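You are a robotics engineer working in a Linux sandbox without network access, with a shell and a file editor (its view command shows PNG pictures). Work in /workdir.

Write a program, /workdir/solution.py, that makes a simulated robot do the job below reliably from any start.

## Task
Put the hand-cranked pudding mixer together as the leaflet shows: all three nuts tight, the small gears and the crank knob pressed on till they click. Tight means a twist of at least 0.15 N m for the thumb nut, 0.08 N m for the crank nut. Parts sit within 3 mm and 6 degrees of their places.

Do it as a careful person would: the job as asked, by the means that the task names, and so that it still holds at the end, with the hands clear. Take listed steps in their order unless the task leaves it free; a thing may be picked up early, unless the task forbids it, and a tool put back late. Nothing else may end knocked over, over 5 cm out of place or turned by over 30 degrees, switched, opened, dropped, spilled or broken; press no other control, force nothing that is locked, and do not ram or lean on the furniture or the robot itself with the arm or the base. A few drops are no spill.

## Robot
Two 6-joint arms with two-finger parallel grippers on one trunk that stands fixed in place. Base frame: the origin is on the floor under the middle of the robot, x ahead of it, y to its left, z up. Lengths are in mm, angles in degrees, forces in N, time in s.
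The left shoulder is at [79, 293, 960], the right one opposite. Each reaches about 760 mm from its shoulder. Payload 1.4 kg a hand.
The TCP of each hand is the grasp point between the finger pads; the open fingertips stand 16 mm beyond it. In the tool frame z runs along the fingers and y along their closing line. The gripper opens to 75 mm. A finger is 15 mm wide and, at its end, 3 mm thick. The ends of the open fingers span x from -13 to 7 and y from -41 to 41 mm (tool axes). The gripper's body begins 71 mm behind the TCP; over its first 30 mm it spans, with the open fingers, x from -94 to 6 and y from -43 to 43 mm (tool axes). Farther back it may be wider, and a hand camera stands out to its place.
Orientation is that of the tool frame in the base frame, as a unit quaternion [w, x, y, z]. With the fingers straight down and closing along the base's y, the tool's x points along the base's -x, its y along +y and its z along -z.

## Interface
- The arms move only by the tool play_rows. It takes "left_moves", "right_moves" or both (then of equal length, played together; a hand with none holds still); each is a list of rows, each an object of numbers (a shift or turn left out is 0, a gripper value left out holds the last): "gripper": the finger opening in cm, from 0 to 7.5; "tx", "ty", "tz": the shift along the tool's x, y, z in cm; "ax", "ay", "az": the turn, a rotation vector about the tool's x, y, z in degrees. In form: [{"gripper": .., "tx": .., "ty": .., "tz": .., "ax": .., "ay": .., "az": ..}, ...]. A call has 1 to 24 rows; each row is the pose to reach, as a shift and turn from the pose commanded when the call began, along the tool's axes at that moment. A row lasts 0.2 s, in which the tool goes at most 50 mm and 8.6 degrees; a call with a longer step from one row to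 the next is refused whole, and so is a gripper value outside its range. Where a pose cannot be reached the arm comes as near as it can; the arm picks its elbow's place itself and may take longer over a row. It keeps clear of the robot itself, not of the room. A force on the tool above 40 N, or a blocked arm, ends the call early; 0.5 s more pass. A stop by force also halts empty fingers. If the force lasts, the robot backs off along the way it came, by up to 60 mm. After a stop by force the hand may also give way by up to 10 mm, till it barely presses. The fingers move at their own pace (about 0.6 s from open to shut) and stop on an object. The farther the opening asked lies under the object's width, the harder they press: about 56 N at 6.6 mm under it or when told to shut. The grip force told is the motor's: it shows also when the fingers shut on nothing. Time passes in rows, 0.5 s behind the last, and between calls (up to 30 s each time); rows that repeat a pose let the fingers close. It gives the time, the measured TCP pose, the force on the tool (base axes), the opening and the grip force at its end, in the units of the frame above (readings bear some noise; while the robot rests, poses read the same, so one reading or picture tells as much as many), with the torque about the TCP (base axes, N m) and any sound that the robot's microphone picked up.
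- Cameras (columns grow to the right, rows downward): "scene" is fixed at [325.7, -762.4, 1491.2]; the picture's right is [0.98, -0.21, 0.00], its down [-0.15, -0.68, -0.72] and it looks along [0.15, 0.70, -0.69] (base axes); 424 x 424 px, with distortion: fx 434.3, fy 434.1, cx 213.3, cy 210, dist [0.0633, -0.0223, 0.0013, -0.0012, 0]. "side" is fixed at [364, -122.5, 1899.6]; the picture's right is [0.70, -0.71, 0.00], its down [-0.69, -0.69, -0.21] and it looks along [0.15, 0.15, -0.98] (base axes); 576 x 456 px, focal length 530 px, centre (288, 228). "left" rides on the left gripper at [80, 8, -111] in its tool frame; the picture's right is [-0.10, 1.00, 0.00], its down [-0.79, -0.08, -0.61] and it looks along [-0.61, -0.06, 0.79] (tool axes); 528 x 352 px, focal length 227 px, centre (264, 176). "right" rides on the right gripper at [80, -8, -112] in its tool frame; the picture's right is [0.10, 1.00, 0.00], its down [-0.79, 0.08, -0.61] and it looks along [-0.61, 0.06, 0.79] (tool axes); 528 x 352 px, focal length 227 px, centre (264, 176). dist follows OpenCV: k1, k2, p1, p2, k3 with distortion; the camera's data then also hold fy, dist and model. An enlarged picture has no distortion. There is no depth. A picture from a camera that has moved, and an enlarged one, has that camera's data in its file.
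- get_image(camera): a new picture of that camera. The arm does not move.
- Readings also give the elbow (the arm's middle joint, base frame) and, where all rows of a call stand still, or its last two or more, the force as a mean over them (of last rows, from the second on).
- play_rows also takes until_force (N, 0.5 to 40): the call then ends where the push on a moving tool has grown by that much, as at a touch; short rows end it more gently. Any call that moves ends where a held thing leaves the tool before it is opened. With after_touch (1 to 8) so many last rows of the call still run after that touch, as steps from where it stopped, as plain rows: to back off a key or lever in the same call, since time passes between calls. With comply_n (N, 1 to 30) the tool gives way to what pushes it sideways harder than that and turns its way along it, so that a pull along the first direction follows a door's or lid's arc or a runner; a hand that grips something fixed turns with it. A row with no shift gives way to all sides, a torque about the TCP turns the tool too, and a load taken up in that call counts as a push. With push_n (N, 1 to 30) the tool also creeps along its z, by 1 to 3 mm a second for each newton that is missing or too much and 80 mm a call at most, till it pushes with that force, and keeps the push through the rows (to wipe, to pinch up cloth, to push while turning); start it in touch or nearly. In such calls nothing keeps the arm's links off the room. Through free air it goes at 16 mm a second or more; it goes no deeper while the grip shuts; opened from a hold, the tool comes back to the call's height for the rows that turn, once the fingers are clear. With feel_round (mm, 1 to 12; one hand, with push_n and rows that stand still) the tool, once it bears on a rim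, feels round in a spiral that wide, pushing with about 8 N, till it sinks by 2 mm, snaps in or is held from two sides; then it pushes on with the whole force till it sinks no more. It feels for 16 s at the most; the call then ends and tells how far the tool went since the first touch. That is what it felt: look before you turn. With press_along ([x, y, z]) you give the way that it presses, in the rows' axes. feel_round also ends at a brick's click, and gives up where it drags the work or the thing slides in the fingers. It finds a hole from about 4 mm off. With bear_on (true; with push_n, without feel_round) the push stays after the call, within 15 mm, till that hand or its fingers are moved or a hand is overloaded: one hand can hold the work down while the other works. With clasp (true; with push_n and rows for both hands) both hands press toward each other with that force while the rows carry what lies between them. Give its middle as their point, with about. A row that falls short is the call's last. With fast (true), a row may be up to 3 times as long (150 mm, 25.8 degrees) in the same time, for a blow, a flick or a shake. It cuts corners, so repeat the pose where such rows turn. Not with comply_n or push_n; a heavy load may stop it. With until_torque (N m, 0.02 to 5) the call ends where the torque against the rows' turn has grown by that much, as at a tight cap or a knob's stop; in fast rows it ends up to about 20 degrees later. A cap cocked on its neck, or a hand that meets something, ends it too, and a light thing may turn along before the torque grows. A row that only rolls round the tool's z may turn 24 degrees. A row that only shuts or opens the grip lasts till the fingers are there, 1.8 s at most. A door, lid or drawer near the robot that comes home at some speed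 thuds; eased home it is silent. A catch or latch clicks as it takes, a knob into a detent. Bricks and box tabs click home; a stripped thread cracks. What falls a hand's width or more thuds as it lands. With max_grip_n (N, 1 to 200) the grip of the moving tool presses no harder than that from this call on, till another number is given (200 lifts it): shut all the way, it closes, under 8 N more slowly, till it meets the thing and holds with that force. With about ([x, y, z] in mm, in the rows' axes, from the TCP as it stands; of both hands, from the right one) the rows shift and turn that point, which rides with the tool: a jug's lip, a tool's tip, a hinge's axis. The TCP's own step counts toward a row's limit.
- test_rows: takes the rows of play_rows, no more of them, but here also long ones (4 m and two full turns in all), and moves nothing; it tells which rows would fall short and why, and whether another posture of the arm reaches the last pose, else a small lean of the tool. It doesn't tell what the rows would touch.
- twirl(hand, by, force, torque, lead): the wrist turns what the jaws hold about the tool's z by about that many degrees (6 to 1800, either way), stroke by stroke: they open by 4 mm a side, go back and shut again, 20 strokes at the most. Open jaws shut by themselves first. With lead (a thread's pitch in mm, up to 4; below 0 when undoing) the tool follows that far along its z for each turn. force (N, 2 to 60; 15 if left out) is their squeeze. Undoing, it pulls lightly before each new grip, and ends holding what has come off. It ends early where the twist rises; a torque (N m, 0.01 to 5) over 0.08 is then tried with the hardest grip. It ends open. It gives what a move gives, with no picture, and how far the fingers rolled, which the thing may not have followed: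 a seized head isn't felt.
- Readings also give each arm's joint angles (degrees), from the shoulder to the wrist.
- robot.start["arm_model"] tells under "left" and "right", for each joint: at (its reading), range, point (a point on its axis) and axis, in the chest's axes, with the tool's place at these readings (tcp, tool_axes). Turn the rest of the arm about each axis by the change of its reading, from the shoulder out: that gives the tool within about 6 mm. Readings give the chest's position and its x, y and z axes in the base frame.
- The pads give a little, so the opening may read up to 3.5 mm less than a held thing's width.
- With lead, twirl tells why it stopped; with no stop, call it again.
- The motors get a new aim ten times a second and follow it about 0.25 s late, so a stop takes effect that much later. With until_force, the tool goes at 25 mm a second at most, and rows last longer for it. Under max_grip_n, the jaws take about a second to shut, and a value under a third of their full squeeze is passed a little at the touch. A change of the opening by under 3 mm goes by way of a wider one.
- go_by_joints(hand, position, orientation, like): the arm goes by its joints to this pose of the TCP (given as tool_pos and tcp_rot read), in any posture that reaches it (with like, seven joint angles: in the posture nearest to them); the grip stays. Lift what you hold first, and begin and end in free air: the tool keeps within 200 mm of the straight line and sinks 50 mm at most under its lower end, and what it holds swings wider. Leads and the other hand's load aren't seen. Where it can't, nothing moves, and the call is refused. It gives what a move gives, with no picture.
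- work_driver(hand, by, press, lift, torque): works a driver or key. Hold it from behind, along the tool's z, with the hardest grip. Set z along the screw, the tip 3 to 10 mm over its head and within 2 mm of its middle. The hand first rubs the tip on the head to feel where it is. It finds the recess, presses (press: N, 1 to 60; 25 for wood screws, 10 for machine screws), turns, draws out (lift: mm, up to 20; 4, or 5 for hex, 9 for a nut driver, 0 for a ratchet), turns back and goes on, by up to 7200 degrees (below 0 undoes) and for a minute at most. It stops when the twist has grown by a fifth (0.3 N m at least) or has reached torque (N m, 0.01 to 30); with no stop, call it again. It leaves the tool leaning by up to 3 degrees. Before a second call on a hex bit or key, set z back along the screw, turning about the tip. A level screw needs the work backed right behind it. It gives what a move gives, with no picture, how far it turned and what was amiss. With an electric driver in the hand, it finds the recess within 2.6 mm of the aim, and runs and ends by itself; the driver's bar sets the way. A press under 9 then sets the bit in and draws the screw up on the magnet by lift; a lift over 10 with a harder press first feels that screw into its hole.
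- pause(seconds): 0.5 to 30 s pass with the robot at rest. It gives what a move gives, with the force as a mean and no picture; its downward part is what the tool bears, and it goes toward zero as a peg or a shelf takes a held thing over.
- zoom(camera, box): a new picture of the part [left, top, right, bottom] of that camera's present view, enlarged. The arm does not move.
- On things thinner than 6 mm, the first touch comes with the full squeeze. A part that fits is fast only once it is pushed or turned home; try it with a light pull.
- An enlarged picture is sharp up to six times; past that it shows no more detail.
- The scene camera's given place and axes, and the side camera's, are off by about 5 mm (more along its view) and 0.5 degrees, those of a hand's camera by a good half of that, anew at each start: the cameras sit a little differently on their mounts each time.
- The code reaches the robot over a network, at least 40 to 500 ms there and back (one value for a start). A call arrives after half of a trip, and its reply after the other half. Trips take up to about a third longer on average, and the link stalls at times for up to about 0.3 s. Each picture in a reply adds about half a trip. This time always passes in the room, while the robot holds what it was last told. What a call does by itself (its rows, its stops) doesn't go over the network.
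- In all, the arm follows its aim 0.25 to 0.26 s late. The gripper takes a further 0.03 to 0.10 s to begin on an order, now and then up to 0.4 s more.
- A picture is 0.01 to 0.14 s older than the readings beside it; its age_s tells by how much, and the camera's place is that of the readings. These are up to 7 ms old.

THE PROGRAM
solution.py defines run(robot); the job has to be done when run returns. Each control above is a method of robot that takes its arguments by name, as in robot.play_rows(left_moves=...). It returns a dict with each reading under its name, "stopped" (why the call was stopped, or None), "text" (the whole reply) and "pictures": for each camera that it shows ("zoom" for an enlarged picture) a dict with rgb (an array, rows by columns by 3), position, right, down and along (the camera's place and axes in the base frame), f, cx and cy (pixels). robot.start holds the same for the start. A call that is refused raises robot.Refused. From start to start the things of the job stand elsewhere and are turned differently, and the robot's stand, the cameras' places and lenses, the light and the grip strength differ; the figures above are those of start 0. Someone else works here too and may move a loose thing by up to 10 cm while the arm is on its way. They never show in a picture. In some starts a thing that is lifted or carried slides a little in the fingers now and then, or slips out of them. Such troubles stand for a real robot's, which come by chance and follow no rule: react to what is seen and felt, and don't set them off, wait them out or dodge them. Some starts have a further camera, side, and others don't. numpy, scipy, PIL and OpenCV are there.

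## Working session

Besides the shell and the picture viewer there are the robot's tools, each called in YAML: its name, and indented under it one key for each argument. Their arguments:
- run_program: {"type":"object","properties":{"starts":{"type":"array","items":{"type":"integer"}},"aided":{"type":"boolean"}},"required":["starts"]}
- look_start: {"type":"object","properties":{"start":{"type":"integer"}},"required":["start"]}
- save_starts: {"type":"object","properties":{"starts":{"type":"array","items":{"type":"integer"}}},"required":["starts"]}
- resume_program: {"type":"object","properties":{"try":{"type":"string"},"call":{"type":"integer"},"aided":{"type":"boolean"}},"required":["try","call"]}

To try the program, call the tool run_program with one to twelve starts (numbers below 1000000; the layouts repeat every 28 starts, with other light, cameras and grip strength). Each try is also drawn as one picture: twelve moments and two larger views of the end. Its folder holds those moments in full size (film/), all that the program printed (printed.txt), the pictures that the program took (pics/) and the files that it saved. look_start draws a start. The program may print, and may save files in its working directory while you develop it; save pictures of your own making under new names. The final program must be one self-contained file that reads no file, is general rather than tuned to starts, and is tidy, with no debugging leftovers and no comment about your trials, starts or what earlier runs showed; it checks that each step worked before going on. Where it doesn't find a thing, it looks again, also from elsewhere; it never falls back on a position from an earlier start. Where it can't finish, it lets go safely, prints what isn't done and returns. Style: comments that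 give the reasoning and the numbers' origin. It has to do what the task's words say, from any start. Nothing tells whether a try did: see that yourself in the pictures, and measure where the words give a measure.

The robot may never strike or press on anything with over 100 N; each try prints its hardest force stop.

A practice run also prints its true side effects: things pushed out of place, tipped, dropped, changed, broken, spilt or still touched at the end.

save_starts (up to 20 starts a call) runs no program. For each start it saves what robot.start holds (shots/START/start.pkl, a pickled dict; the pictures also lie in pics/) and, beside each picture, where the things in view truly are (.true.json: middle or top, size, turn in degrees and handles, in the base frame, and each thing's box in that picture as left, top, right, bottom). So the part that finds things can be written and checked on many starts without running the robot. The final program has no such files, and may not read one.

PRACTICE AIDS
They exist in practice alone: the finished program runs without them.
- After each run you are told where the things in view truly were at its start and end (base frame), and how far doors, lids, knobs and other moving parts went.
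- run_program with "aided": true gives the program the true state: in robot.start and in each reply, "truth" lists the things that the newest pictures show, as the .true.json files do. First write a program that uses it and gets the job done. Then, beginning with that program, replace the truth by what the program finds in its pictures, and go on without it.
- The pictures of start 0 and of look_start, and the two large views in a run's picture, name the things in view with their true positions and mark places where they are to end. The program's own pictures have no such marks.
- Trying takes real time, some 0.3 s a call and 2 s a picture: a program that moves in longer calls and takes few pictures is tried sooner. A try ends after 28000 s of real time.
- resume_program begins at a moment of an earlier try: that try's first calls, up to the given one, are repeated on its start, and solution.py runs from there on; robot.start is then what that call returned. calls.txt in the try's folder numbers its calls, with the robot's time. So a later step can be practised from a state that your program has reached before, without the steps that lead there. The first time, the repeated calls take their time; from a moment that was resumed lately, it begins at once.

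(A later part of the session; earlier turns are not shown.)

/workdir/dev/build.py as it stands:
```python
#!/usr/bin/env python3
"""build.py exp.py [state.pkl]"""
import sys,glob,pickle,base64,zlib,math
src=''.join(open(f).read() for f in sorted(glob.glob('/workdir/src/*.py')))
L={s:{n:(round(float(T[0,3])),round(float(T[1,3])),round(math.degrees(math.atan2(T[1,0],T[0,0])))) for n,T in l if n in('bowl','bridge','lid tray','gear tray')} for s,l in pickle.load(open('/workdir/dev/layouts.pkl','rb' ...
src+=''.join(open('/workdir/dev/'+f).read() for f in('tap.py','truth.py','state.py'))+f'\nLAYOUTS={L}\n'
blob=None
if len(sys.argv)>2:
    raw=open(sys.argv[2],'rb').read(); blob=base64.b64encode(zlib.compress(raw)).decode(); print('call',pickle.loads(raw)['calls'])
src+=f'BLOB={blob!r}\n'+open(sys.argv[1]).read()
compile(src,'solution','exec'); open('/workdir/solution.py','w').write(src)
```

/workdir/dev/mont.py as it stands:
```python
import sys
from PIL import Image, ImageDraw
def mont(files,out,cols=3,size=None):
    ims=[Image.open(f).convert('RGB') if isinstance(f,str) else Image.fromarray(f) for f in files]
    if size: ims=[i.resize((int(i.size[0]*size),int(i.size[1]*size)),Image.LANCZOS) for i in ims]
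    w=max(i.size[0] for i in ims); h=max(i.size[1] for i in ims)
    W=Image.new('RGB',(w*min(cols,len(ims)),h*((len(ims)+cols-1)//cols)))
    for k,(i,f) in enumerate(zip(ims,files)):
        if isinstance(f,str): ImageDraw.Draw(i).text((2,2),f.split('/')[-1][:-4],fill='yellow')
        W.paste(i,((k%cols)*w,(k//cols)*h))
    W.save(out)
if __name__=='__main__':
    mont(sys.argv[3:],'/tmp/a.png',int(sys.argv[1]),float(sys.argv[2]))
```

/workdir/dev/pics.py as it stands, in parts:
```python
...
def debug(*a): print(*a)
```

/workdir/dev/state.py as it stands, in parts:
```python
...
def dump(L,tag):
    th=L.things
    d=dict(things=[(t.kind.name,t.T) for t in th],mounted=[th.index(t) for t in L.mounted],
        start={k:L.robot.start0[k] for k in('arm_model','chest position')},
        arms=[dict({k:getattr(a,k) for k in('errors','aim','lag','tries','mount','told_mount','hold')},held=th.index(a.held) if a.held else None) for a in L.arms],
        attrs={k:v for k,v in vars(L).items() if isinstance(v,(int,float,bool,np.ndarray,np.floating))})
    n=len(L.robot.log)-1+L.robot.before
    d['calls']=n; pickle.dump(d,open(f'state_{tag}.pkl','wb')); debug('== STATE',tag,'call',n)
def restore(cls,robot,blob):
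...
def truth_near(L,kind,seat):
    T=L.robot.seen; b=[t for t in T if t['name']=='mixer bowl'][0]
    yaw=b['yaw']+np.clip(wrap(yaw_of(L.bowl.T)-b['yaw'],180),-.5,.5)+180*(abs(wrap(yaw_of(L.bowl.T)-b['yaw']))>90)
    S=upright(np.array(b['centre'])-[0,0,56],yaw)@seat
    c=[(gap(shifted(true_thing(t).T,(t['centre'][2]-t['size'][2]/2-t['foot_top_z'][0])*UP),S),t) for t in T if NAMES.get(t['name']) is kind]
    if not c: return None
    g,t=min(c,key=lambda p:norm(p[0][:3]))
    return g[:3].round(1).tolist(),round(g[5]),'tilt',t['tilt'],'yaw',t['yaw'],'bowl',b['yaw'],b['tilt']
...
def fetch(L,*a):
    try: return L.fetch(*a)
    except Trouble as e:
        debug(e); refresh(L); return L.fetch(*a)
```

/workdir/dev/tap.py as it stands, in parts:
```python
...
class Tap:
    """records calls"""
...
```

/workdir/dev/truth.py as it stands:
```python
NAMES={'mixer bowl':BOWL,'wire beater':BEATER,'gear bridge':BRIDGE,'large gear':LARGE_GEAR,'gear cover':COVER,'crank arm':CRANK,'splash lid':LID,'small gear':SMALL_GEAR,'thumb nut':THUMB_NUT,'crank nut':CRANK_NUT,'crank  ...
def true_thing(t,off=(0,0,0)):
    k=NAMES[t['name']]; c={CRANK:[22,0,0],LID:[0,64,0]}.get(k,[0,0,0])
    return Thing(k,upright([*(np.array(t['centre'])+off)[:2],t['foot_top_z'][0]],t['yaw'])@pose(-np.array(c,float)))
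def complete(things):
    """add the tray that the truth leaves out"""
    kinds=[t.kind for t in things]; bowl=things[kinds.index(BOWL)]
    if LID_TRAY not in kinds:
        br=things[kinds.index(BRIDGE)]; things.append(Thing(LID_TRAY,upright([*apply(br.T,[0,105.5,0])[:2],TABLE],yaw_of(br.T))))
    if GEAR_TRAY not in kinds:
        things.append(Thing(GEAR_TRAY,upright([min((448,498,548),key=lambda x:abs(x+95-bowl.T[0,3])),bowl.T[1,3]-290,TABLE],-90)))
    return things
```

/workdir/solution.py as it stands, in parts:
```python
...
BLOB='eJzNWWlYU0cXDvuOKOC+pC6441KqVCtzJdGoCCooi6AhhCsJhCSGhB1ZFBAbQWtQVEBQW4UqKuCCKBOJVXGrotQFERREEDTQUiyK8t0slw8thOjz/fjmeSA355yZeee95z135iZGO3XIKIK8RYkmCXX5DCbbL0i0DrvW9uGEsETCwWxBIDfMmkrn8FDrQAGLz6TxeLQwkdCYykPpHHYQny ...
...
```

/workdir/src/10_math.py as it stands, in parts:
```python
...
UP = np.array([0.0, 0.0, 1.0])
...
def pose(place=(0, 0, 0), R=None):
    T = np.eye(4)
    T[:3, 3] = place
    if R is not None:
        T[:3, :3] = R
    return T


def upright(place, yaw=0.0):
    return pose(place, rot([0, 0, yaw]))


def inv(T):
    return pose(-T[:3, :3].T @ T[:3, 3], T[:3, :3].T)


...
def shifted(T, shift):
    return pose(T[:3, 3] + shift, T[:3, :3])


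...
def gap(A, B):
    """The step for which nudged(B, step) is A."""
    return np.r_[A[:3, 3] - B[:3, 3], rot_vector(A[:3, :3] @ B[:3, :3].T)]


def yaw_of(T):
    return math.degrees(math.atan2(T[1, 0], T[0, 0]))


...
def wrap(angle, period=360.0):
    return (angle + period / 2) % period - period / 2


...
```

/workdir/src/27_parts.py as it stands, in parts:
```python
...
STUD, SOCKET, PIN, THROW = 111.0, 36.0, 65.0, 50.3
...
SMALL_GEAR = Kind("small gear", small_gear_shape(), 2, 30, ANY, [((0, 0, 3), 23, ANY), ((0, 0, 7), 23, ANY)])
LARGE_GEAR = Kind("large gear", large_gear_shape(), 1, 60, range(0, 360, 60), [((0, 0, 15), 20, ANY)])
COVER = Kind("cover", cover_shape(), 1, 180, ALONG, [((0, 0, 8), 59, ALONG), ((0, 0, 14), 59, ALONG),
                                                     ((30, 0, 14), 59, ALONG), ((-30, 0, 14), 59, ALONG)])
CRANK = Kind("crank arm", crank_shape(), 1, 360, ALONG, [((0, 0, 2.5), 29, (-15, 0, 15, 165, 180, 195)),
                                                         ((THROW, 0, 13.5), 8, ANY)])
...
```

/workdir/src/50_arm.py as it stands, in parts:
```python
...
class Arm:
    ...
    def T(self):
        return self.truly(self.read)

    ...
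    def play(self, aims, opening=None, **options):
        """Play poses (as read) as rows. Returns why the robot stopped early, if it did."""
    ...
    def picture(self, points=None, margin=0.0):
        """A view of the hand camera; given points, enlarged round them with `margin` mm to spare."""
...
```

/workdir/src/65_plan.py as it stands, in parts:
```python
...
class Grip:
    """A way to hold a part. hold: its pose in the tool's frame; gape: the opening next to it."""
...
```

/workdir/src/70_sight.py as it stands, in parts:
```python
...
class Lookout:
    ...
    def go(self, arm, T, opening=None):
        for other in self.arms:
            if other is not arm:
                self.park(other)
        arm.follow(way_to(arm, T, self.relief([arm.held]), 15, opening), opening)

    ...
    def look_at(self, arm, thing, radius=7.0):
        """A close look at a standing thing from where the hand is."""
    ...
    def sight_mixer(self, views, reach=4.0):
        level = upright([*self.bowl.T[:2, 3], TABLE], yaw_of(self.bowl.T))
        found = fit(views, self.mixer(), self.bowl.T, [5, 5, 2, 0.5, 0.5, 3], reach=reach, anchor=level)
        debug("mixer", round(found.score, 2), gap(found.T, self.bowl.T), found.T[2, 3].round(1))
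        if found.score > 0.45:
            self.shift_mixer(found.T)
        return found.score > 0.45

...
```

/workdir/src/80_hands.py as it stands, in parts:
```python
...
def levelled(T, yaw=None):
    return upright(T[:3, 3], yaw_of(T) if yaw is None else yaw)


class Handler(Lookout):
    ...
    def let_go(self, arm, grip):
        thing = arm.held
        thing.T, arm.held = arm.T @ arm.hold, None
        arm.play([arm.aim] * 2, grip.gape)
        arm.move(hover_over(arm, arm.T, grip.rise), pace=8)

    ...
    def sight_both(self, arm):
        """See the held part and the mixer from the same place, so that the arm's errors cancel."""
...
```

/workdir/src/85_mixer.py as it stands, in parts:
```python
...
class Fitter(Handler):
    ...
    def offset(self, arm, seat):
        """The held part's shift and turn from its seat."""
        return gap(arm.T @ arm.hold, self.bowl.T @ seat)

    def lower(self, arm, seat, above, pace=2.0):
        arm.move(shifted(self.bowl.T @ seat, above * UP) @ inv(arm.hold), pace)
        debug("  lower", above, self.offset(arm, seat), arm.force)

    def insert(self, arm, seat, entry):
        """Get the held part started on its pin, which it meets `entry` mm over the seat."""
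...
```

```bash
cd /workdir; cat runs/025*/debug.txt | cut -c1-220 | grep -v '^mixer\|^look'
```

```text
FETCH thumb nut [ 564. -301.  724.] right 45 7.6
the thumb nut is not where it was
refresh thumb nut [ 563.55 -301.02  724.  ] [ 542.88 -219.53  724.  ]
FETCH thumb nut [ 543. -220.  724.] right 0 0.2
down [-0.89  0.77 -0.31  0.19  0.15  0.07]
shut [ 0.97  1.5   0.82  0.25 -0.1  -0.03] 26.7 57.3
held 0.75 [-1.01  0.02 -0.48 -0.18 -0.09  0.01] 26.7
held 0.69 [-0.19  0.02  0.29 -0.04  0.03  0.03] 26.7
align [-2.48  0.04  0.8  -0.5  -0.07 -0.34] [-0.    0.17  1.19 -0.28 -0.23 -0.13]
held 0.68 [ 0.01  0.01 -0.01 -0.09  0.03 -0.02] 26.7
align [ 0.13 -1.11  0.78 -0.09 -0.05 -0.04] [ 0.24 -0.07  1.67 -0.33 -0.35 -0.21]
  lower 7 [-0.45  0.65  7.49  0.09 -0.18  0.06] [-0.4  0.2  3.6]
held 0.71 [ 0.05 -0.02 -0.06  0.12  0.1  -0.05] 26.7
  at [-0.54  0.4   8.07 -0.17 -0.01 -0.01] true ([-0.9, -0.2, 7.5], 10, 'tilt', 0, 'yaw', -26.0, 'bowl', -102.0, 0)
  lower 5 [-0.22  0.86  8.42 -0.1  -0.07 -0.01] [1.1 1.3 6.3]
== STATE nut2_on call 396
WIND right 0 146.31687238780142 -73.68312761219858
  stroke 0 219 None 26.7 [0.01, -0.03, 0.05]
  height 6.7 6.7 ([-0.9, 0.8, 6.5], 155, 'tilt', 0, 'yaw', 119.0, 'bowl', -102.0, 0)
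  stroke 1 219 None 27.3 [-0.1, 0.06, 0.05]
  height 6.0 5.9 ([-0.9, 0.8, 5.5], -62, 'tilt', 0, 'yaw', -98.0, 'bowl', -102.0, 0)
  stroke 2 219 None 27.1 [-0.05, -0.07, 0.04]
  height 5.2 5.0 ([-0.9, -0.2, 5.5], 78, 'tilt', 0, 'yaw', 42.0, 'bowl', -102.0, 0)
  stroke 3 219 None 26.6 [-0.04, -0.04, 0.03]
  height 4.5 4.2 ([-1.7, 0.1, 4.5], -142, 'tilt', 0, 'yaw', -177.0, 'bowl', -101.0, 0)
  stroke 4 219 None 26.6 [0.05, -0.15, 0.04]
  height 3.7 3.7 ([-1.6, 0.1, 3.5], 5, 'tilt', 0, 'yaw', -30.0, 'bowl', -101.0, 0)
  stroke 5 219 None 27.2 [-0.05, 0.05, 0.05]
  height 2.9 3.1 ([-1.8, 0.1, 2.5], 148, 'tilt', 0, 'yaw', 113.0, 'bowl', -101.0, 0)
  stroke 6 219 None 27.1 [-0.02, 0.08, 0.04]
  height 2.2 2.4 ([0.1, -0.2, 2.5], -71, 'tilt', 0, 'yaw', -107.0, 'bowl', -102.0, 0)
  stroke 7 219 None 26.7 [-0.05, -0.09, 0.03]
  height 1.4 1.5 ([-1.3, 0.1, 1.5], 68, 'tilt', 0, 'yaw', 33.0, 'bowl', -101.0, 0)
  stroke 8 219 None 26.7 [0.07, -0.14, 0.04]
  height 0.7 0.6 ([-1.1, 0.0, 0.5], -146, 'tilt', 0, 'yaw', 178.0, 'bowl', -101.0, 0)
  stroke 9 219 None 26.7 [0.14, 0.01, 0.12]
  height 0 0.1 ([0.1, 0.8, -0.5], 7, 'tilt', 0, 'yaw', -29.0, 'bowl', -102.0, 0)
   >> 483 play_rows stopped in row 3 (right hand): the torque grew by the amount asked; the commanded pose is now the measured one
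  stroke 10 13 stopped in row 3 (right hand): the torque grew by the amount asked; the commanded pose is now the measured one 26.6 [-0.09, 0.14, -0.04]
  height 0 0.1 ([-0.9, -0.2, -0.5], 4, 'tilt', 0, 'yaw', -32.0, 'bowl', -102.0, 0)
   >> 489 play_rows stopped in row 8 (right hand): the torque grew by the amount asked; the commanded pose is now the measured one
  tighten 13 stopped in row 8 (right hand): the torque grew by the amount asked; the commanded pose is now the measured one 26.9 [0.02, 0.02, -0.06]
  height -0.1 ([-1.0, 0.4, -0.5], -6, 'tilt', 0, 'yaw', -43.0, 'bowl', -103.0, 0)
== STATE nut2 call 494
FETCH small gear [420. 219. 721.] left 0 0.6
down [ 0.57  0.82  1.7  -0.01  0.14 -0.12]
down [ 0.47  1.11  0.5  -0.01  0.15 -0.12]
shut [-0.12  1.01 -0.48  0.08  0.22 -0.03] 21.7 56.7
held 0.78 [-0.79  0.01 -0.05 -0.08  0.17  0.23] 21.7
held 0.67 [ 0.06 -0.08 -0.06  0.74  0.21  0.22] 21.7
align [-0.88 -1.95 -1.62  0.21  1.22 -0.15] [-2.73 -1.76 -2.31  0.22  0.54  0.32]
held 0.67 [ 0.03 -0.   -0.02 -0.06  0.07  0.01] 21.7
align [-1.24  0.48 -1.15  0.03  0.3  -0.11] [-3.07 -2.26 -2.53  0.17  0.66  0.24]
  lower 6 [-0.62  0.41  5.19 -0.06  0.12 -0.06] [ 3.6 -3.6 -0.2]
held 0.68 [ 0.09  0.03 -0.14 -0.02  0.03  0.04] 21.7
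  at [-0.35  0.63  6.03 -0.13  0.08 -0.09] true ([-0.2, 1.1, 6.5], 0, 'tilt', 0, 'yaw', 137.0, 'bowl', -103.0, 0)
== STATE gear_on call 520
   >> 521 play_rows heard: snap
held 0.69 [-0.14 -0.01  0.17 -0.24 -0.13 -0.  ] 21.7
push 4 [ 3.8 -3.8  4.6] [-0.53  0.22 -0.04 -0.3  -0.31 -0.12] ([-0.2, 1.1, 0.5], 0, 'tilt', 1, 'yaw', 137.0, 'bowl', -103.0, 0)
held 0.69 [ 0.   -0.01  0.01  0.2   0.03  0.01] 21.7
push 8 [ 1.6 -2.4  7.4] [-0.57  0.21 -0.09 -0.35 -0.29 -0.15] ([-1.2, 1.1, 0.5], 0, 'tilt', 1, 'yaw', 137.0, 'bowl', -103.0, 0)
held 0.68 [ 0.02  0.   -0.03  0.01  0.01  0.03] 21.7
push 12 [ 3.  -2.7 12.1] [-0.6   0.23 -0.09 -0.36 -0.52 -0.23] ([-1.2, 1.1, 0.5], 0, 'tilt', 1, 'yaw', 137.0, 'bowl', -103.0, 0)
held 0.69 [ 0.02 -0.01 -0.03  0.11  0.03  0.05] 21.7
push 16 [ 2.1 -2.8 16.5] [-0.61  0.25 -0.09 -0.29 -0.57 -0.33] ([-1.2, 1.1, 0.5], 0, 'tilt', 1, 'yaw', 137.0, 'bowl', -103.0, 0)
held 0.68 [-0.01 -0.    0.02 -0.03 -0.01  0.02] 21.7
push 20 [ 1.4 -2.9 21.1] [-0.6   0.2  -0.15 -0.28 -0.74 -0.36] ([-1.2, 1.1, 0.5], 0, 'tilt', 1, 'yaw', 137.0, 'bowl', -103.0, 0)
held 0.68 [-0.04 -0.02  0.03  0.15 -0.04  0.05] 21.7
push 25 [ 1.6 -1.6 24.4] [-0.58  0.17 -0.2  -0.24 -0.77 -0.47] ([-1.2, 1.1, 0.5], -1, 'tilt', 1, 'yaw', 136.0, 'bowl', -103.0, 0)
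```

```bash
cd /workdir; cat > dev/e3.py <<'EOF'
def push(L,arm,seat,Fs):
    for F in Fs:
        arm.play([arm.aim]*5,push_n=F,press_along=(arm.T[:3,:3].T@-UP).round(3).tolist()); f=arm.force; t=arm.reply['text']
        L.sight_both(arm); debug('push',F,f,L.offset(arm,seat),truth_near(L,arm.held.kind,seat))
        if 'heard' in t: break
def finish(L,arm,grip,seat,tag):
    th=arm.held; L.let_go(arm,grip); L.mounted.append(th); th.T=L.bowl.T@seat
    v=arm.picture(); L.sight_mixer([v]); L.look_at(arm,th,3); debug('END',tag,gap(th.T,L.bowl.T@seat),truth_near(L,th.kind,seat)); dump(L,tag); return th
def step(L,kind,seats,entry,arrival,tag,click=False):
    arm,grip,seat=fetch(L,kind,seats,max(entry,arrival)+16)
    L.go(arm,shifted(L.bowl.T@seat,(max(entry,arrival)+12)*UP)@inv(arm.hold)); dump(L,tag+'_over')
    L.insert(arm,seat,entry)
    if click: push(L,arm,seat,(4,8,12,16,20))
    else: L.lower(arm,seat,-4,3)
    return finish(L,arm,grip,seat,tag)
def run(robot):
    robot=Tap(robot); L=restore(Fitter,robot,BLOB)
    arm=L.arms[0]; seat=levelled(inv(L.bowl.T)@arm.T@arm.hold); seat[:3,3]=[SOCKET,0,98]
    push(L,arm,seat,[4]); finish(L,arm,Grip(SMALL_GEAR,0,0,0),seat,'gear1')
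    step(L,SMALL_GEAR,[pose([-SOCKET,0,98])],13,20,'gear2',True)
    lg=step(L,LARGE_GEAR,[pose([0,0,98])],45.5,45.5,'large')
    step(L,COVER,[pose([0,0,98])],17,46,'cover')
    yaw=wrap(yaw_of(inv(L.bowl.T)@lg.T),60); debug('hex',yaw)
    cr=step(L,CRANK,[upright([0,0,122.5],yaw)],9.5,21,'crank')
EOF
python3 dev/build.py dev/e3.py runs/025_start2/state_gear_on.pkl
```

```text
call 520
```

resume_program:
  try: "025_start2"
  call: 520
  aided: true

```text
start 2: the program crashed; ended at 1174 s after 207 calls; force stops 0; side effects: hw crank is still touched; picture: runs/026_start2/film.png
truly, at the start (base frame, mm): mixer bowl middle [549.0, 99.0, 776.0], turned -90.0 degrees; wire beater middle [616.0, -82.0, 772.0], turned -59.0 degrees; wire beater middle [322.0, -326.0, 776.0], turned -131.0 degrees; gear bridge middle [382.0, 428.0, 751.0], turned -85.0 degrees; large gear middle [673.0, -215.0, 737.0], turned -26.0 degrees; gear cover middle [442.0, -217.0, 735.0], turned 117.0 degrees; crank arm middle [591.0, -408.0, 731.0], turned -11.0 degrees; splash lid middle [476.0, 469.0, 738.0], turned -85.0 degrees; splash lid middle [574.0, 477.0, 738.0], turned -85.0 degrees; small gear middle [280.0, -150.0, 728.0], turned 27.0 degrees; small gear middle [375.0, 66.0, 728.0], turned -178.0 degrees; thumb nut middle [570.0, -307.0, 731.0], turned -76.0 degrees; thumb nut middle [308.0, -41.0, 727.0], turned 119.0 degrees; crank nut middle [304.0, 227.0, 726.0], turned 118.0 degrees; crank knob middle [383.0, 146.0, 738.0], turned -130.0 degrees; grey gear tray middle [448.0, -196.0, 732.0], turned -90.0 degrees
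truly, at the end (base frame, mm): mixer bowl middle [434.0, 51.0, 776.0], turned -103.0 degrees; wire beater middle [442.0, 86.0, 779.0], turned -27.0 degrees; wire beater middle [426.0, 16.0, 779.0], turned -177.0 degrees; gear bridge middle [434.0, 51.0, 837.0], turned -103.0 degrees; large gear middle [434.0, 51.0, 835.0], turned 12.0 degrees; gear cover middle [433.0, 50.0, 829.0], turned -103.0 degrees; crank arm middle [436.0, 75.0, 868.0], turned 85.0 degrees; splash lid middle [476.0, 469.0, 738.0], turned -85.0 degrees; splash lid middle [574.0, 477.0, 738.0], turned -85.0 degrees; small gear middle [442.0, 86.0, 827.0], turned 123.0 degrees; small gear middle [426.0, 16.0, 827.0], turned 137.0 degrees; thumb nut middle [409.0, -57.0, 825.0], turned -41.0 degrees; thumb nut middle [458.0, 159.0, 825.0], turned 157.0 degrees; crank nut middle [304.0, 227.0, 726.0], turned 118.0 degrees; crank knob middle [450.0, 335.0, 742.0], turned -40.0 degrees; grey gear tray middle [448.0, -196.0, 732.0], turned -90.0 degrees
Traceback (most recent call last):
  File "solution.py", line 1988, in run
    cr=step(L,CRANK,[upright([0,0,122.5],yaw)],9.5,21,'crank')
  File "solution.py", line 1976, in step
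    L.insert(arm,seat,entry)
    ~~~~~~~~^^^^^^^^^^^^^^^^
  File "solution.py", line 1804, in insert
    raise Trouble(f"the {arm.held.kind.name} does not go on")
<run_path>.Trouble: the crank arm does not go on
```

```bash
cd /workdir; cat runs/026*/debug.txt | cut -c1-200
```

```text
   >> 524 play_rows heard: snap
held 0.64 [-1.4   0.02 -0.43  0.12  0.06  0.05] 21.7
mixer 0.76 [-1.1   0.67 -0.8   0.03  0.04  0.07] 721.8
push 4 [ 4.4 -3.8  3.3] [-0.01  0.07  0.27  0.05  0.37 -0.03] ([-0.2, 0.1, 0.5], 0, 'tilt', 0, 'yaw', 137.0, 'bowl', -103.0, 0)
mixer 0.69 [-0.86 -0.43  0.27  0.04  0.    0.02] 722.0
look small gear 0.72 [ 0.24 -0.18 -0.22 -0.08  0.27 -0.18]
END gear1 [ 0.24 -0.18 -0.22 -0.08  0.27 -0.18] ([-0.2, 0.1, 0.5], 0, 'tilt', 0, 'yaw', 137.0, 'bowl', -103.0, 0)
== STATE gear1 call 530
FETCH small gear [ 274. -144.  720.] left 30 5.8
look small gear 0.68 [ 1.36 -2.14  1.4   0.07  0.24  0.32]
down [ 0.45 -0.36  0.82 -0.09  0.09 -0.02]
look small gear 0.68 [ 1.    0.32  0.03  0.07 -0.09  0.08]
shut [-0.65 -1.48  0.77 -0.23  0.07 -0.1 ] 21.9 57.0
held 0.68 [-1.1  -0.    0.65 -0.01  0.25 -0.32] 21.9
== STATE gear2_over call 542
held 0.71 [-0.19 -0.02  0.32 -0.08  0.04 -0.07] 21.9
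mixer 0.66 [ 0.04 -0.44 -1.34 -0.27 -0.01 -0.15] 720.7
align [ 0.33  0.9  -0.24  0.28 -0.2   0.23] [ 0.41 -1.01  0.64 -0.05 -0.41 -0.1 ]
held 0.72 [-0.02  0.    0.03  0.   -0.01 -0.03] 21.9
mixer 0.66 [-0.63 -0.51  0.15 -0.02  0.05 -0.04] 720.8
align [ 1.43  0.56  0.86 -0.1  -0.1  -0.03] [ 0.98 -0.8   0.93 -0.02 -0.58 -0.05]
  lower 6 [ 0.46  0.18  5.2  -0.01 -0.05 -0.04] [ 0.5 -0.2  0.8]
held 0.7 [ 0.09 -0.01 -0.11  0.05  0.03 -0.01] 21.9
mixer 0.67 [ 0.33  0.38 -0.3  -0.   -0.01  0.04] 720.5
  at [ 0.65  0.27  5.66 -0.06  0.02 -0.09] true ([1.2, 0.9, 5.5], 0, 'tilt', 0, 'yaw', 123.0, 'bowl', -103.0, 0)
   >> 555 play_rows heard: snap
held 0.67 [ 0.   -0.04  0.01  0.11  0.07  0.07] 21.9
mixer 0.67 [-0.6  -0.15 -0.72  0.04  0.13 -0.07] 719.8
push 4 [-0.4  0.6  8.1] [ 0.69 -0.43  0.71 -0.17 -0.13 -0.09] ([1.2, -0.1, 0.5], 0, 'tilt', 1, 'yaw', 123.0, 'bowl', -103.0, 0)
mixer 0.64 [ 1.65  0.74  1.84 -0.16 -0.28  0.16] 721.6
look small gear 0.66 [ 0.25 -0.85  0.34  0.16  0.05 -0.01]
END gear2 [ 0.25 -0.85  0.34  0.16  0.05 -0.01] ([0.2, -0.1, 0.5], 0, 'tilt', 0, 'yaw', 123.0, 'bowl', -103.0, 0)
== STATE gear2 call 561
FETCH large gear [ 667. -209.  720.] right 30 2.5
look large gear 0.65 [ 6.79  0.46 -1.18  0.03  0.28  0.69]
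down [-0.17  0.12  3.21 -0.07  0.19  0.05]
look large gear 0.68 [-0.91  0.82 -0.09 -0.08 -0.1  -0.02]
down [ 1.03  0.36 -1.15  0.07 -0.16  0.  ]
shut [ 1.94 -0.33 -0.18  0.1  -0.3  -0.11] 18.3 57.1
held 0.69 [-0.84  0.13 -0.57 -0.23 -0.03 -0.14] 18.3
== STATE large_over call 575
held 0.73 [-0.03 -0.    0.04  0.07 -0.1   0.16] 18.3
mixer 0.64 [-0.19 -1.49 -1.79 -0.16  0.32 -0.17] 719.9
align [-0.53  2.08  2.62  0.72 -0.28  0.02] [-7.57  1.47 -1.4   0.01  0.85  2.9 ]
held 0.72 [-0.01 -0.01  0.01  0.07 -0.01  0.08] 18.3
mixer 0.63 [-0.48  0.96  0.59  0.02 -0.03  0.15] 720.5
align [ 0.38 -0.1  -0.6  -0.19  0.1  -0.33] [-7.51  1.55 -1.32  0.07  0.79  2.78]
  lower 38.5 [ 0.24 -0.42 39.25 -0.13 -0.13  0.04] [0.  0.  0.6]
held 0.73 [ 0.01 -0.    0.    0.04  0.02  0.07] 18.3
mixer 0.63 [ 0.25 -0.46 -0.77  0.12  0.   -0.04] 719.7
  at [-0.26  0.23 40.02 -0.33 -0.04 -0.06] true ([-1.0, 0.0, 41.0], 0, 'tilt', 1, 'yaw', 17.0, 'bowl', -103.0, 0)
  lower -4 [ 0.79 -0.61 -1.01 -0.07 -0.28  0.01] [0.  0.9 7.1]
mixer 0.57 [ 0.25 -0.25  1.32  0.08  0.17 -0.17] 721.0
look large gear 0.79 [ 0.48  0.09 -0.7   0.27 -0.41 -0.08]
END large [ 0.48  0.09 -0.7   0.27 -0.41 -0.08] ([0.0, 0.0, 0.0], 0, 'tilt', 0, 'yaw', 17.0, 'bowl', -103.0, 0)
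== STATE large call 592
FETCH cover [ 436. -211.  724.] right 20 2.2
look cover 0.92 [ 2.5  -2.68 -1.13  0.06  0.03  0.75]
down [-0.75  0.04  1.14 -0.05 -0.08 -0.04]
look cover 0.91 [-0.21  0.84  0.03  0.03 -0.14  0.17]
down [-1.03  0.27 -0.58 -0.01  0.05 -0.06]
shut [ 0.97  0.27 -0.24 -0.02 -0.2  -0.02] 58.4 56.9
held 0.13 [-0.72 -1.   -0.56  0.95  0.16  0.87] 59.2
== STATE cover_over call 605
held 0.15 [ 0.38  1.92  0.7  -1.04  2.31 -0.93] 57.9
mixer 0.65 [ 0.41 -0.51 -2.65 -0.01 -0.27  0.13] 718.4
align [-2.74  3.17  3.4   0.31  0.55  0.35] [-7.68  2.65  2.16  0.1   0.26  2.85]
held 0.14 [ 0.64  1.62 -0.06  0.48  2.42 -1.42] 57.9
mixer 0.63 [ 0.15 -0.9  -0.83 -0.18  0.01  0.02] 717.5
align [-2.12  3.43  3.43  0.97  0.61  0.07] [-8.37  3.94  3.86  0.6   0.56  2.98]
  lower 10 [-1.19  2.58 22.22  1.23  0.03  0.07] [-3.5 -2.  24.8]
held 0.11 [-0.01  0.84 -2.03 -0.59  0.73 -0.25] 57.9
mixer 0.64 [-1.09 -1.63 -3.06 -0.24  0.2  -0.  ] 714.5
  at [-0.99  4.01 25.24  1.5  -0.18  0.05] true ([-1.0, 3.0, 13.5], 0, 'tilt', 2, 'yaw', -103.0, 'bowl', -103.0, 0)
STUCK
held 0.13 [-0.8  -1.27  1.05  0.82  0.81  1.05] 57.9
mixer 0.66 [ 1.02  2.2   4.82  0.3  -0.19 -0.09] 719.3
align [  0.67  -0.03 -10.16  -0.21  -0.04   0.21] [-7.88  5.85  4.66  1.22  0.41  3.05]
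  lower 10 [ 1.38 -0.52 10.62 -0.3   0.05  0.06] [ 1.6  3.  10.1]
held 0.14 [-1.32 -1.4   1.98  1.65 -0.2   0.8 ] 57.9
mixer 0.64 [ 0.1  -0.34 -0.94 -0.1   0.05 -0.01] 718.3
  at [ 0.52 -0.16 11.33 -0.23  0.02  0.05] true ([1.0, -1.0, -0.5], 0, 'tilt', 0, 'yaw', -103.0, 'bowl', -103.0, 0)
  lower -4 [ 0.22 -0.2   7.98  0.27 -0.06  0.08] [-4.6 -4.5 23.6]
mixer 0.62 [-0.22  1.63  1.26  0.69 -0.06  0.04] 719.6
look cover 0.84 [ 0.19 -0.3  -0.14 -0.33 -0.32 -0.21]
END cover [ 0.19 -0.3  -0.14 -0.33 -0.32 -0.21] ([1.0, -1.0, -0.5], 0, 'tilt', 0, 'yaw', -103.0, 'bowl', -103.0, 0)
== STATE cover call 631
hex -0.08222436158297342
FETCH crank arm [ 563. -398.  720.] right 20 1.8
look crank arm 0.48 [ 1.79 -1.43 -0.31  0.35  0.48  0.61]
down [-1.1   0.11  1.55 -0.01 -0.01  0.24]
look crank arm 0.6 [ 0.07  1.14 -0.14  0.03 -0.18  0.23]
down [-0.88  0.25  0.29 -0.14  0.14  0.21]
shut [ 0.91  0.14  0.55 -0.03 -0.13 -0.12] 24.5 56.9
the fingers did not get hold of the crank arm
FETCH crank arm [ 565. -398.  720.] right 20 1.8
look crank arm 0.56 [ 3.49 -3.96 -0.51 -0.13  0.12 15.67]
down [-0.37  0.28  1.53  0.02  0.25 -0.01]
look crank arm 0.67 [-0.17 -0.14  0.57  0.07 -0.07  0.07]
shut [ 0.89  0.61 -0.11 -0.06 -0.19  0.16] 25.4 56.8
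held 0.34 [ 1.06  0.2  -0.15 -0.45 -0.13 -0.13] 25.4
== STATE crank_over call 651
held 0.51 [ 1.31  0.18 -0.64 -0.84 -0.7  -0.99] 25.4
mixer 0.65 [ 0.42 -0.29 -0.72  0.09 -0.5   0.2 ] 718.9
align [-0.29  1.27 -3.92  0.94  0.79  1.49] [-8.06  0.06  3.2  -0.13  0.57  2.74]
held 0.47 [ 0.05 -0.02 -0.05  0.17  0.09  0.02] 25.4
mixer 0.65 [-0.8   0.92  0.43  0.01 -0.06  0.17] 719.3
align [ 0.39  1.15 -3.41 -0.13  0.13 -0.07] [-8.09  1.11  1.27 -0.06  0.59  2.87]
  lower 2.5 [-0.07  0.36  8.56  0.3  -0.25 -0.23] [ 0.5  0.7 12.6]
held 0.47 [-0.13 -0.01  0.15  0.01  0.19 -0.15] 25.4
mixer 0.64 [ 0.57 -1.55 -2.09 -0.13  0.18 -0.06] 717.2
  at [-1.2   1.78 10.32  0.22 -0.31 -0.03] true ([-1.9, 3.1, 10.0], 8, 'tilt', 1, 'yaw', 85.0, 'bowl', -103.0, 0)
STUCK
held 0.51 [-0.05  0.02  0.12  0.18  0.51 -0.  ] 25.4
mixer 0.66 [ 0.41  1.12  2.16  0.16 -0.18  0.01] 719.4
align [-0.33 -0.65 -3.4  -0.83  0.36 -0.24] [-8.02  1.31 -0.35 -0.14  0.6   2.73]
  lower 2.5 [ 0.62 -1.54  8.52  0.33  0.17  0.04] [ 0.7  0.7 11.6]
held 0.46 [ 0.04  0.07 -0.25 -0.32 -0.38  0.08] 25.4
mixer 0.66 [-1.19 -0.16 -1.7  -0.11  0.17  0.06] 717.7
  at [ 0.82 -1.45 10.26  0.86  0.1  -0.01] true ([1.1, -0.9, 10.0], 8, 'tilt', 1, 'yaw', 85.0, 'bowl', -103.0, 0)
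STUCK
held 0.49 [-0.14 -0.05  0.29  0.13  0.11 -0.07] 25.4
mixer 0.67 [ 0.83  0.51  1.79  0.13 -0.15 -0.04] 719.5
align [-0.67 -0.09 -2.14 -0.19  0.14  0.18] [-7.19  0.96 -0.45 -0.    0.53  2.75]
  lower 2.5 [ 0.69  0.16  8.32 -0.05 -0.08  0.2 ] [ 2.   0.7 12.5]
held 0.49 [ 0.12  0.02 -0.19 -0.04  0.18  0.03] 25.4
mixer 0.64 [-0.43 -0.95 -1.7  -0.15  0.15 -0.03] 717.8
  at [ 0.2   0.62 10.24 -0.03 -0.12  0.15] true ([-0.9, 2.1, 10.0], 8, 'tilt', 0, 'yaw', 85.0, 'bowl', -103.0, 0)
STUCK
held 0.48 [-0.05 -0.01  0.05 -0.   -0.03 -0.02] 25.4
mixer 0.65 [ 0.12  1.28  1.52  0.15 -0.16  0.09] 719.3
align [-1.35 -0.1  -3.14 -0.4   0.37  0.17] [-7.25  1.39 -0.72 -0.1   0.55  2.91]
  lower 2.5 [-1.15 -0.27  8.73 -0.05  0.06  0.23] [ 2.   0.3 11.6]
held 0.49 [ 0.07 -0.01 -0.1   0.11  0.09  0.08] 25.4
mixer 0.66 [-1.27  0.49 -1.62 -0.17  0.17  0.12] 717.7
  at [-0.58 -1.09 10.2  -0.1  -0.07 -0.06] true ([-1.9, 0.1, 9.0], 8, 'tilt', 0, 'yaw', 85.0, 'bowl', -103.0, 0)
STUCK
held 0.48 [ 0.06  0.   -0.11 -0.18  0.02 -0.07] 25.4
mixer 0.66 [ 0.56  0.12  1.76  0.06 -0.15 -0.09] 719.4
align [-0.87  0.87 -0.55 -0.04  0.17  0.24] [-7.09  1.07 -1.21 -0.14  0.47  2.9 ]
  lower 2.5 [ 0.34  0.4   8.64  0.33 -0.16  0.01] [ 0.4  1.7 12.1]
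held 0.48 [ 0.13 -0.03 -0.17  0.12  0.43 -0.03] 25.4
mixer 0.64 [ 0.9  -1.61 -1.82 -0.09  0.18 -0.11] 717.6
  at [-0.97  1.89 10.5   0.01 -0.25  0.12] true ([-1.9, 3.1, 10.0], 8, 'tilt', 1, 'yaw', 85.0, 'bowl', -103.0, 0)
STUCK
held 0.49 [-0.15  0.01  0.19  0.02 -0.1  -0.01] 25.4
mixer 0.67 [ 0.1   0.61  1.96  0.14 -0.19  0.03] 719.6
align [-0.85 -0.23 -2.01 -0.17  0.43 -0.04] [-7.37  1.37 -1.79 -0.12  0.59  2.9 ]
  lower 2.5 [-0.38 -0.2   9.06 -0.02  0.07 -0.05] [ 1.5  1.3 10.2]
held 0.48 [ 0.05  0.   -0.09  0.07  0.03  0.11] 25.4
mixer 0.66 [-0.37 -0.8  -1.3  -0.15  0.13  0.03] 718.3
  at [-0.7  -0.42 10.3   0.12 -0.07 -0.25] true ([-1.9, 1.1, 10.0], 8, 'tilt', 1, 'yaw', 85.0, 'bowl', -103.0, 0)
STUCK
held 0.45 [-0.12  0.04  0.11  0.31 -0.28  1.43] 25.4
mixer 0.68 [ 0.16  1.36  1.01  0.09 -0.11  0.2 ] 719.3
align [ 0.42 -0.54 -0.66  0.35  0.2  -1.87] [-7.    1.4  -1.71 -0.14  0.61  2.78]
  lower 2.5 [-0.17 -0.76  8.76  0.1  -0.08 -0.35] [-0.5  0.  10.6]
held 0.52 [ 0.   -0.03  0.08 -0.36  0.33 -1.52] 25.4
mixer 0.66 [-0.13 -1.13 -1.51 -0.08  0.21 -0.19] 717.8
  at [-0.85  0.43 10.21 -0.27 -0.28  1.37] true ([-2.5, 2.1, 9.0], 9, 'tilt', 0, 'yaw', 86.0, 'bowl', -103.0, 0)
STUCK
held 0.49 [-0.06  0.01  0.04 -0.08 -0.1  -0.02] 25.4
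mixer 0.66 [ 0.79  0.14  1.95  0.14 -0.24 -0.08] 719.7
align [-1.3  -0.85 -3.21  0.01  0.4  -0.04] [-7.1   0.97 -2.25 -0.2   0.7   2.79]
  lower 2.5 [ 0.62  0.61  8.19  0.3  -0.12  0.01] [-2.2 -1.7 10.4]
held 0.48 [ 0.13  0.02 -0.21 -0.09  0.14  0.05] 25.4
mixer 0.65 [-1.19  0.19 -1.93 -0.16  0.2   0.07] 717.8
  at [ 0.74  0.14 10.23  0.39 -0.2  -0.11] true ([0.1, 1.1, 10.0], 8, 'tilt', 1, 'yaw', 85.0, 'bowl', -103.0, 0)
STUCK
```

```bash
cd /workdir; ls runs/026_start2/pics/*zoom.png | wc -l; python3 - <<'EOF'
import glob,sys
sys.path.insert(0,'/workdir/dev')
from mont import mont
f=sorted(glob.glob('/workdir/runs/026_start2/pics/*zoom.png'),key=lambda p:int(p.split('/')[-1].split('_')[0]))
print([p.split('/')[-1][:3] for p in f])
mont(f[16:32],'/tmp/a.png',4,.75)
EOF
```

```text
49
['585', '591', '595', '599', '602', '605', '611', '616', '620', '623', '627', '633', '636', '640', '645', '649', '654', '659', '663', '666', '670', '676', '680', '684', '689', '694', '699', '703', '706', '712', '715', '718', '723', '727', '731', '736', '740', '745', '749', '754', '758', '764', '768', '773', '777', '782', '786', '791', '795']
```

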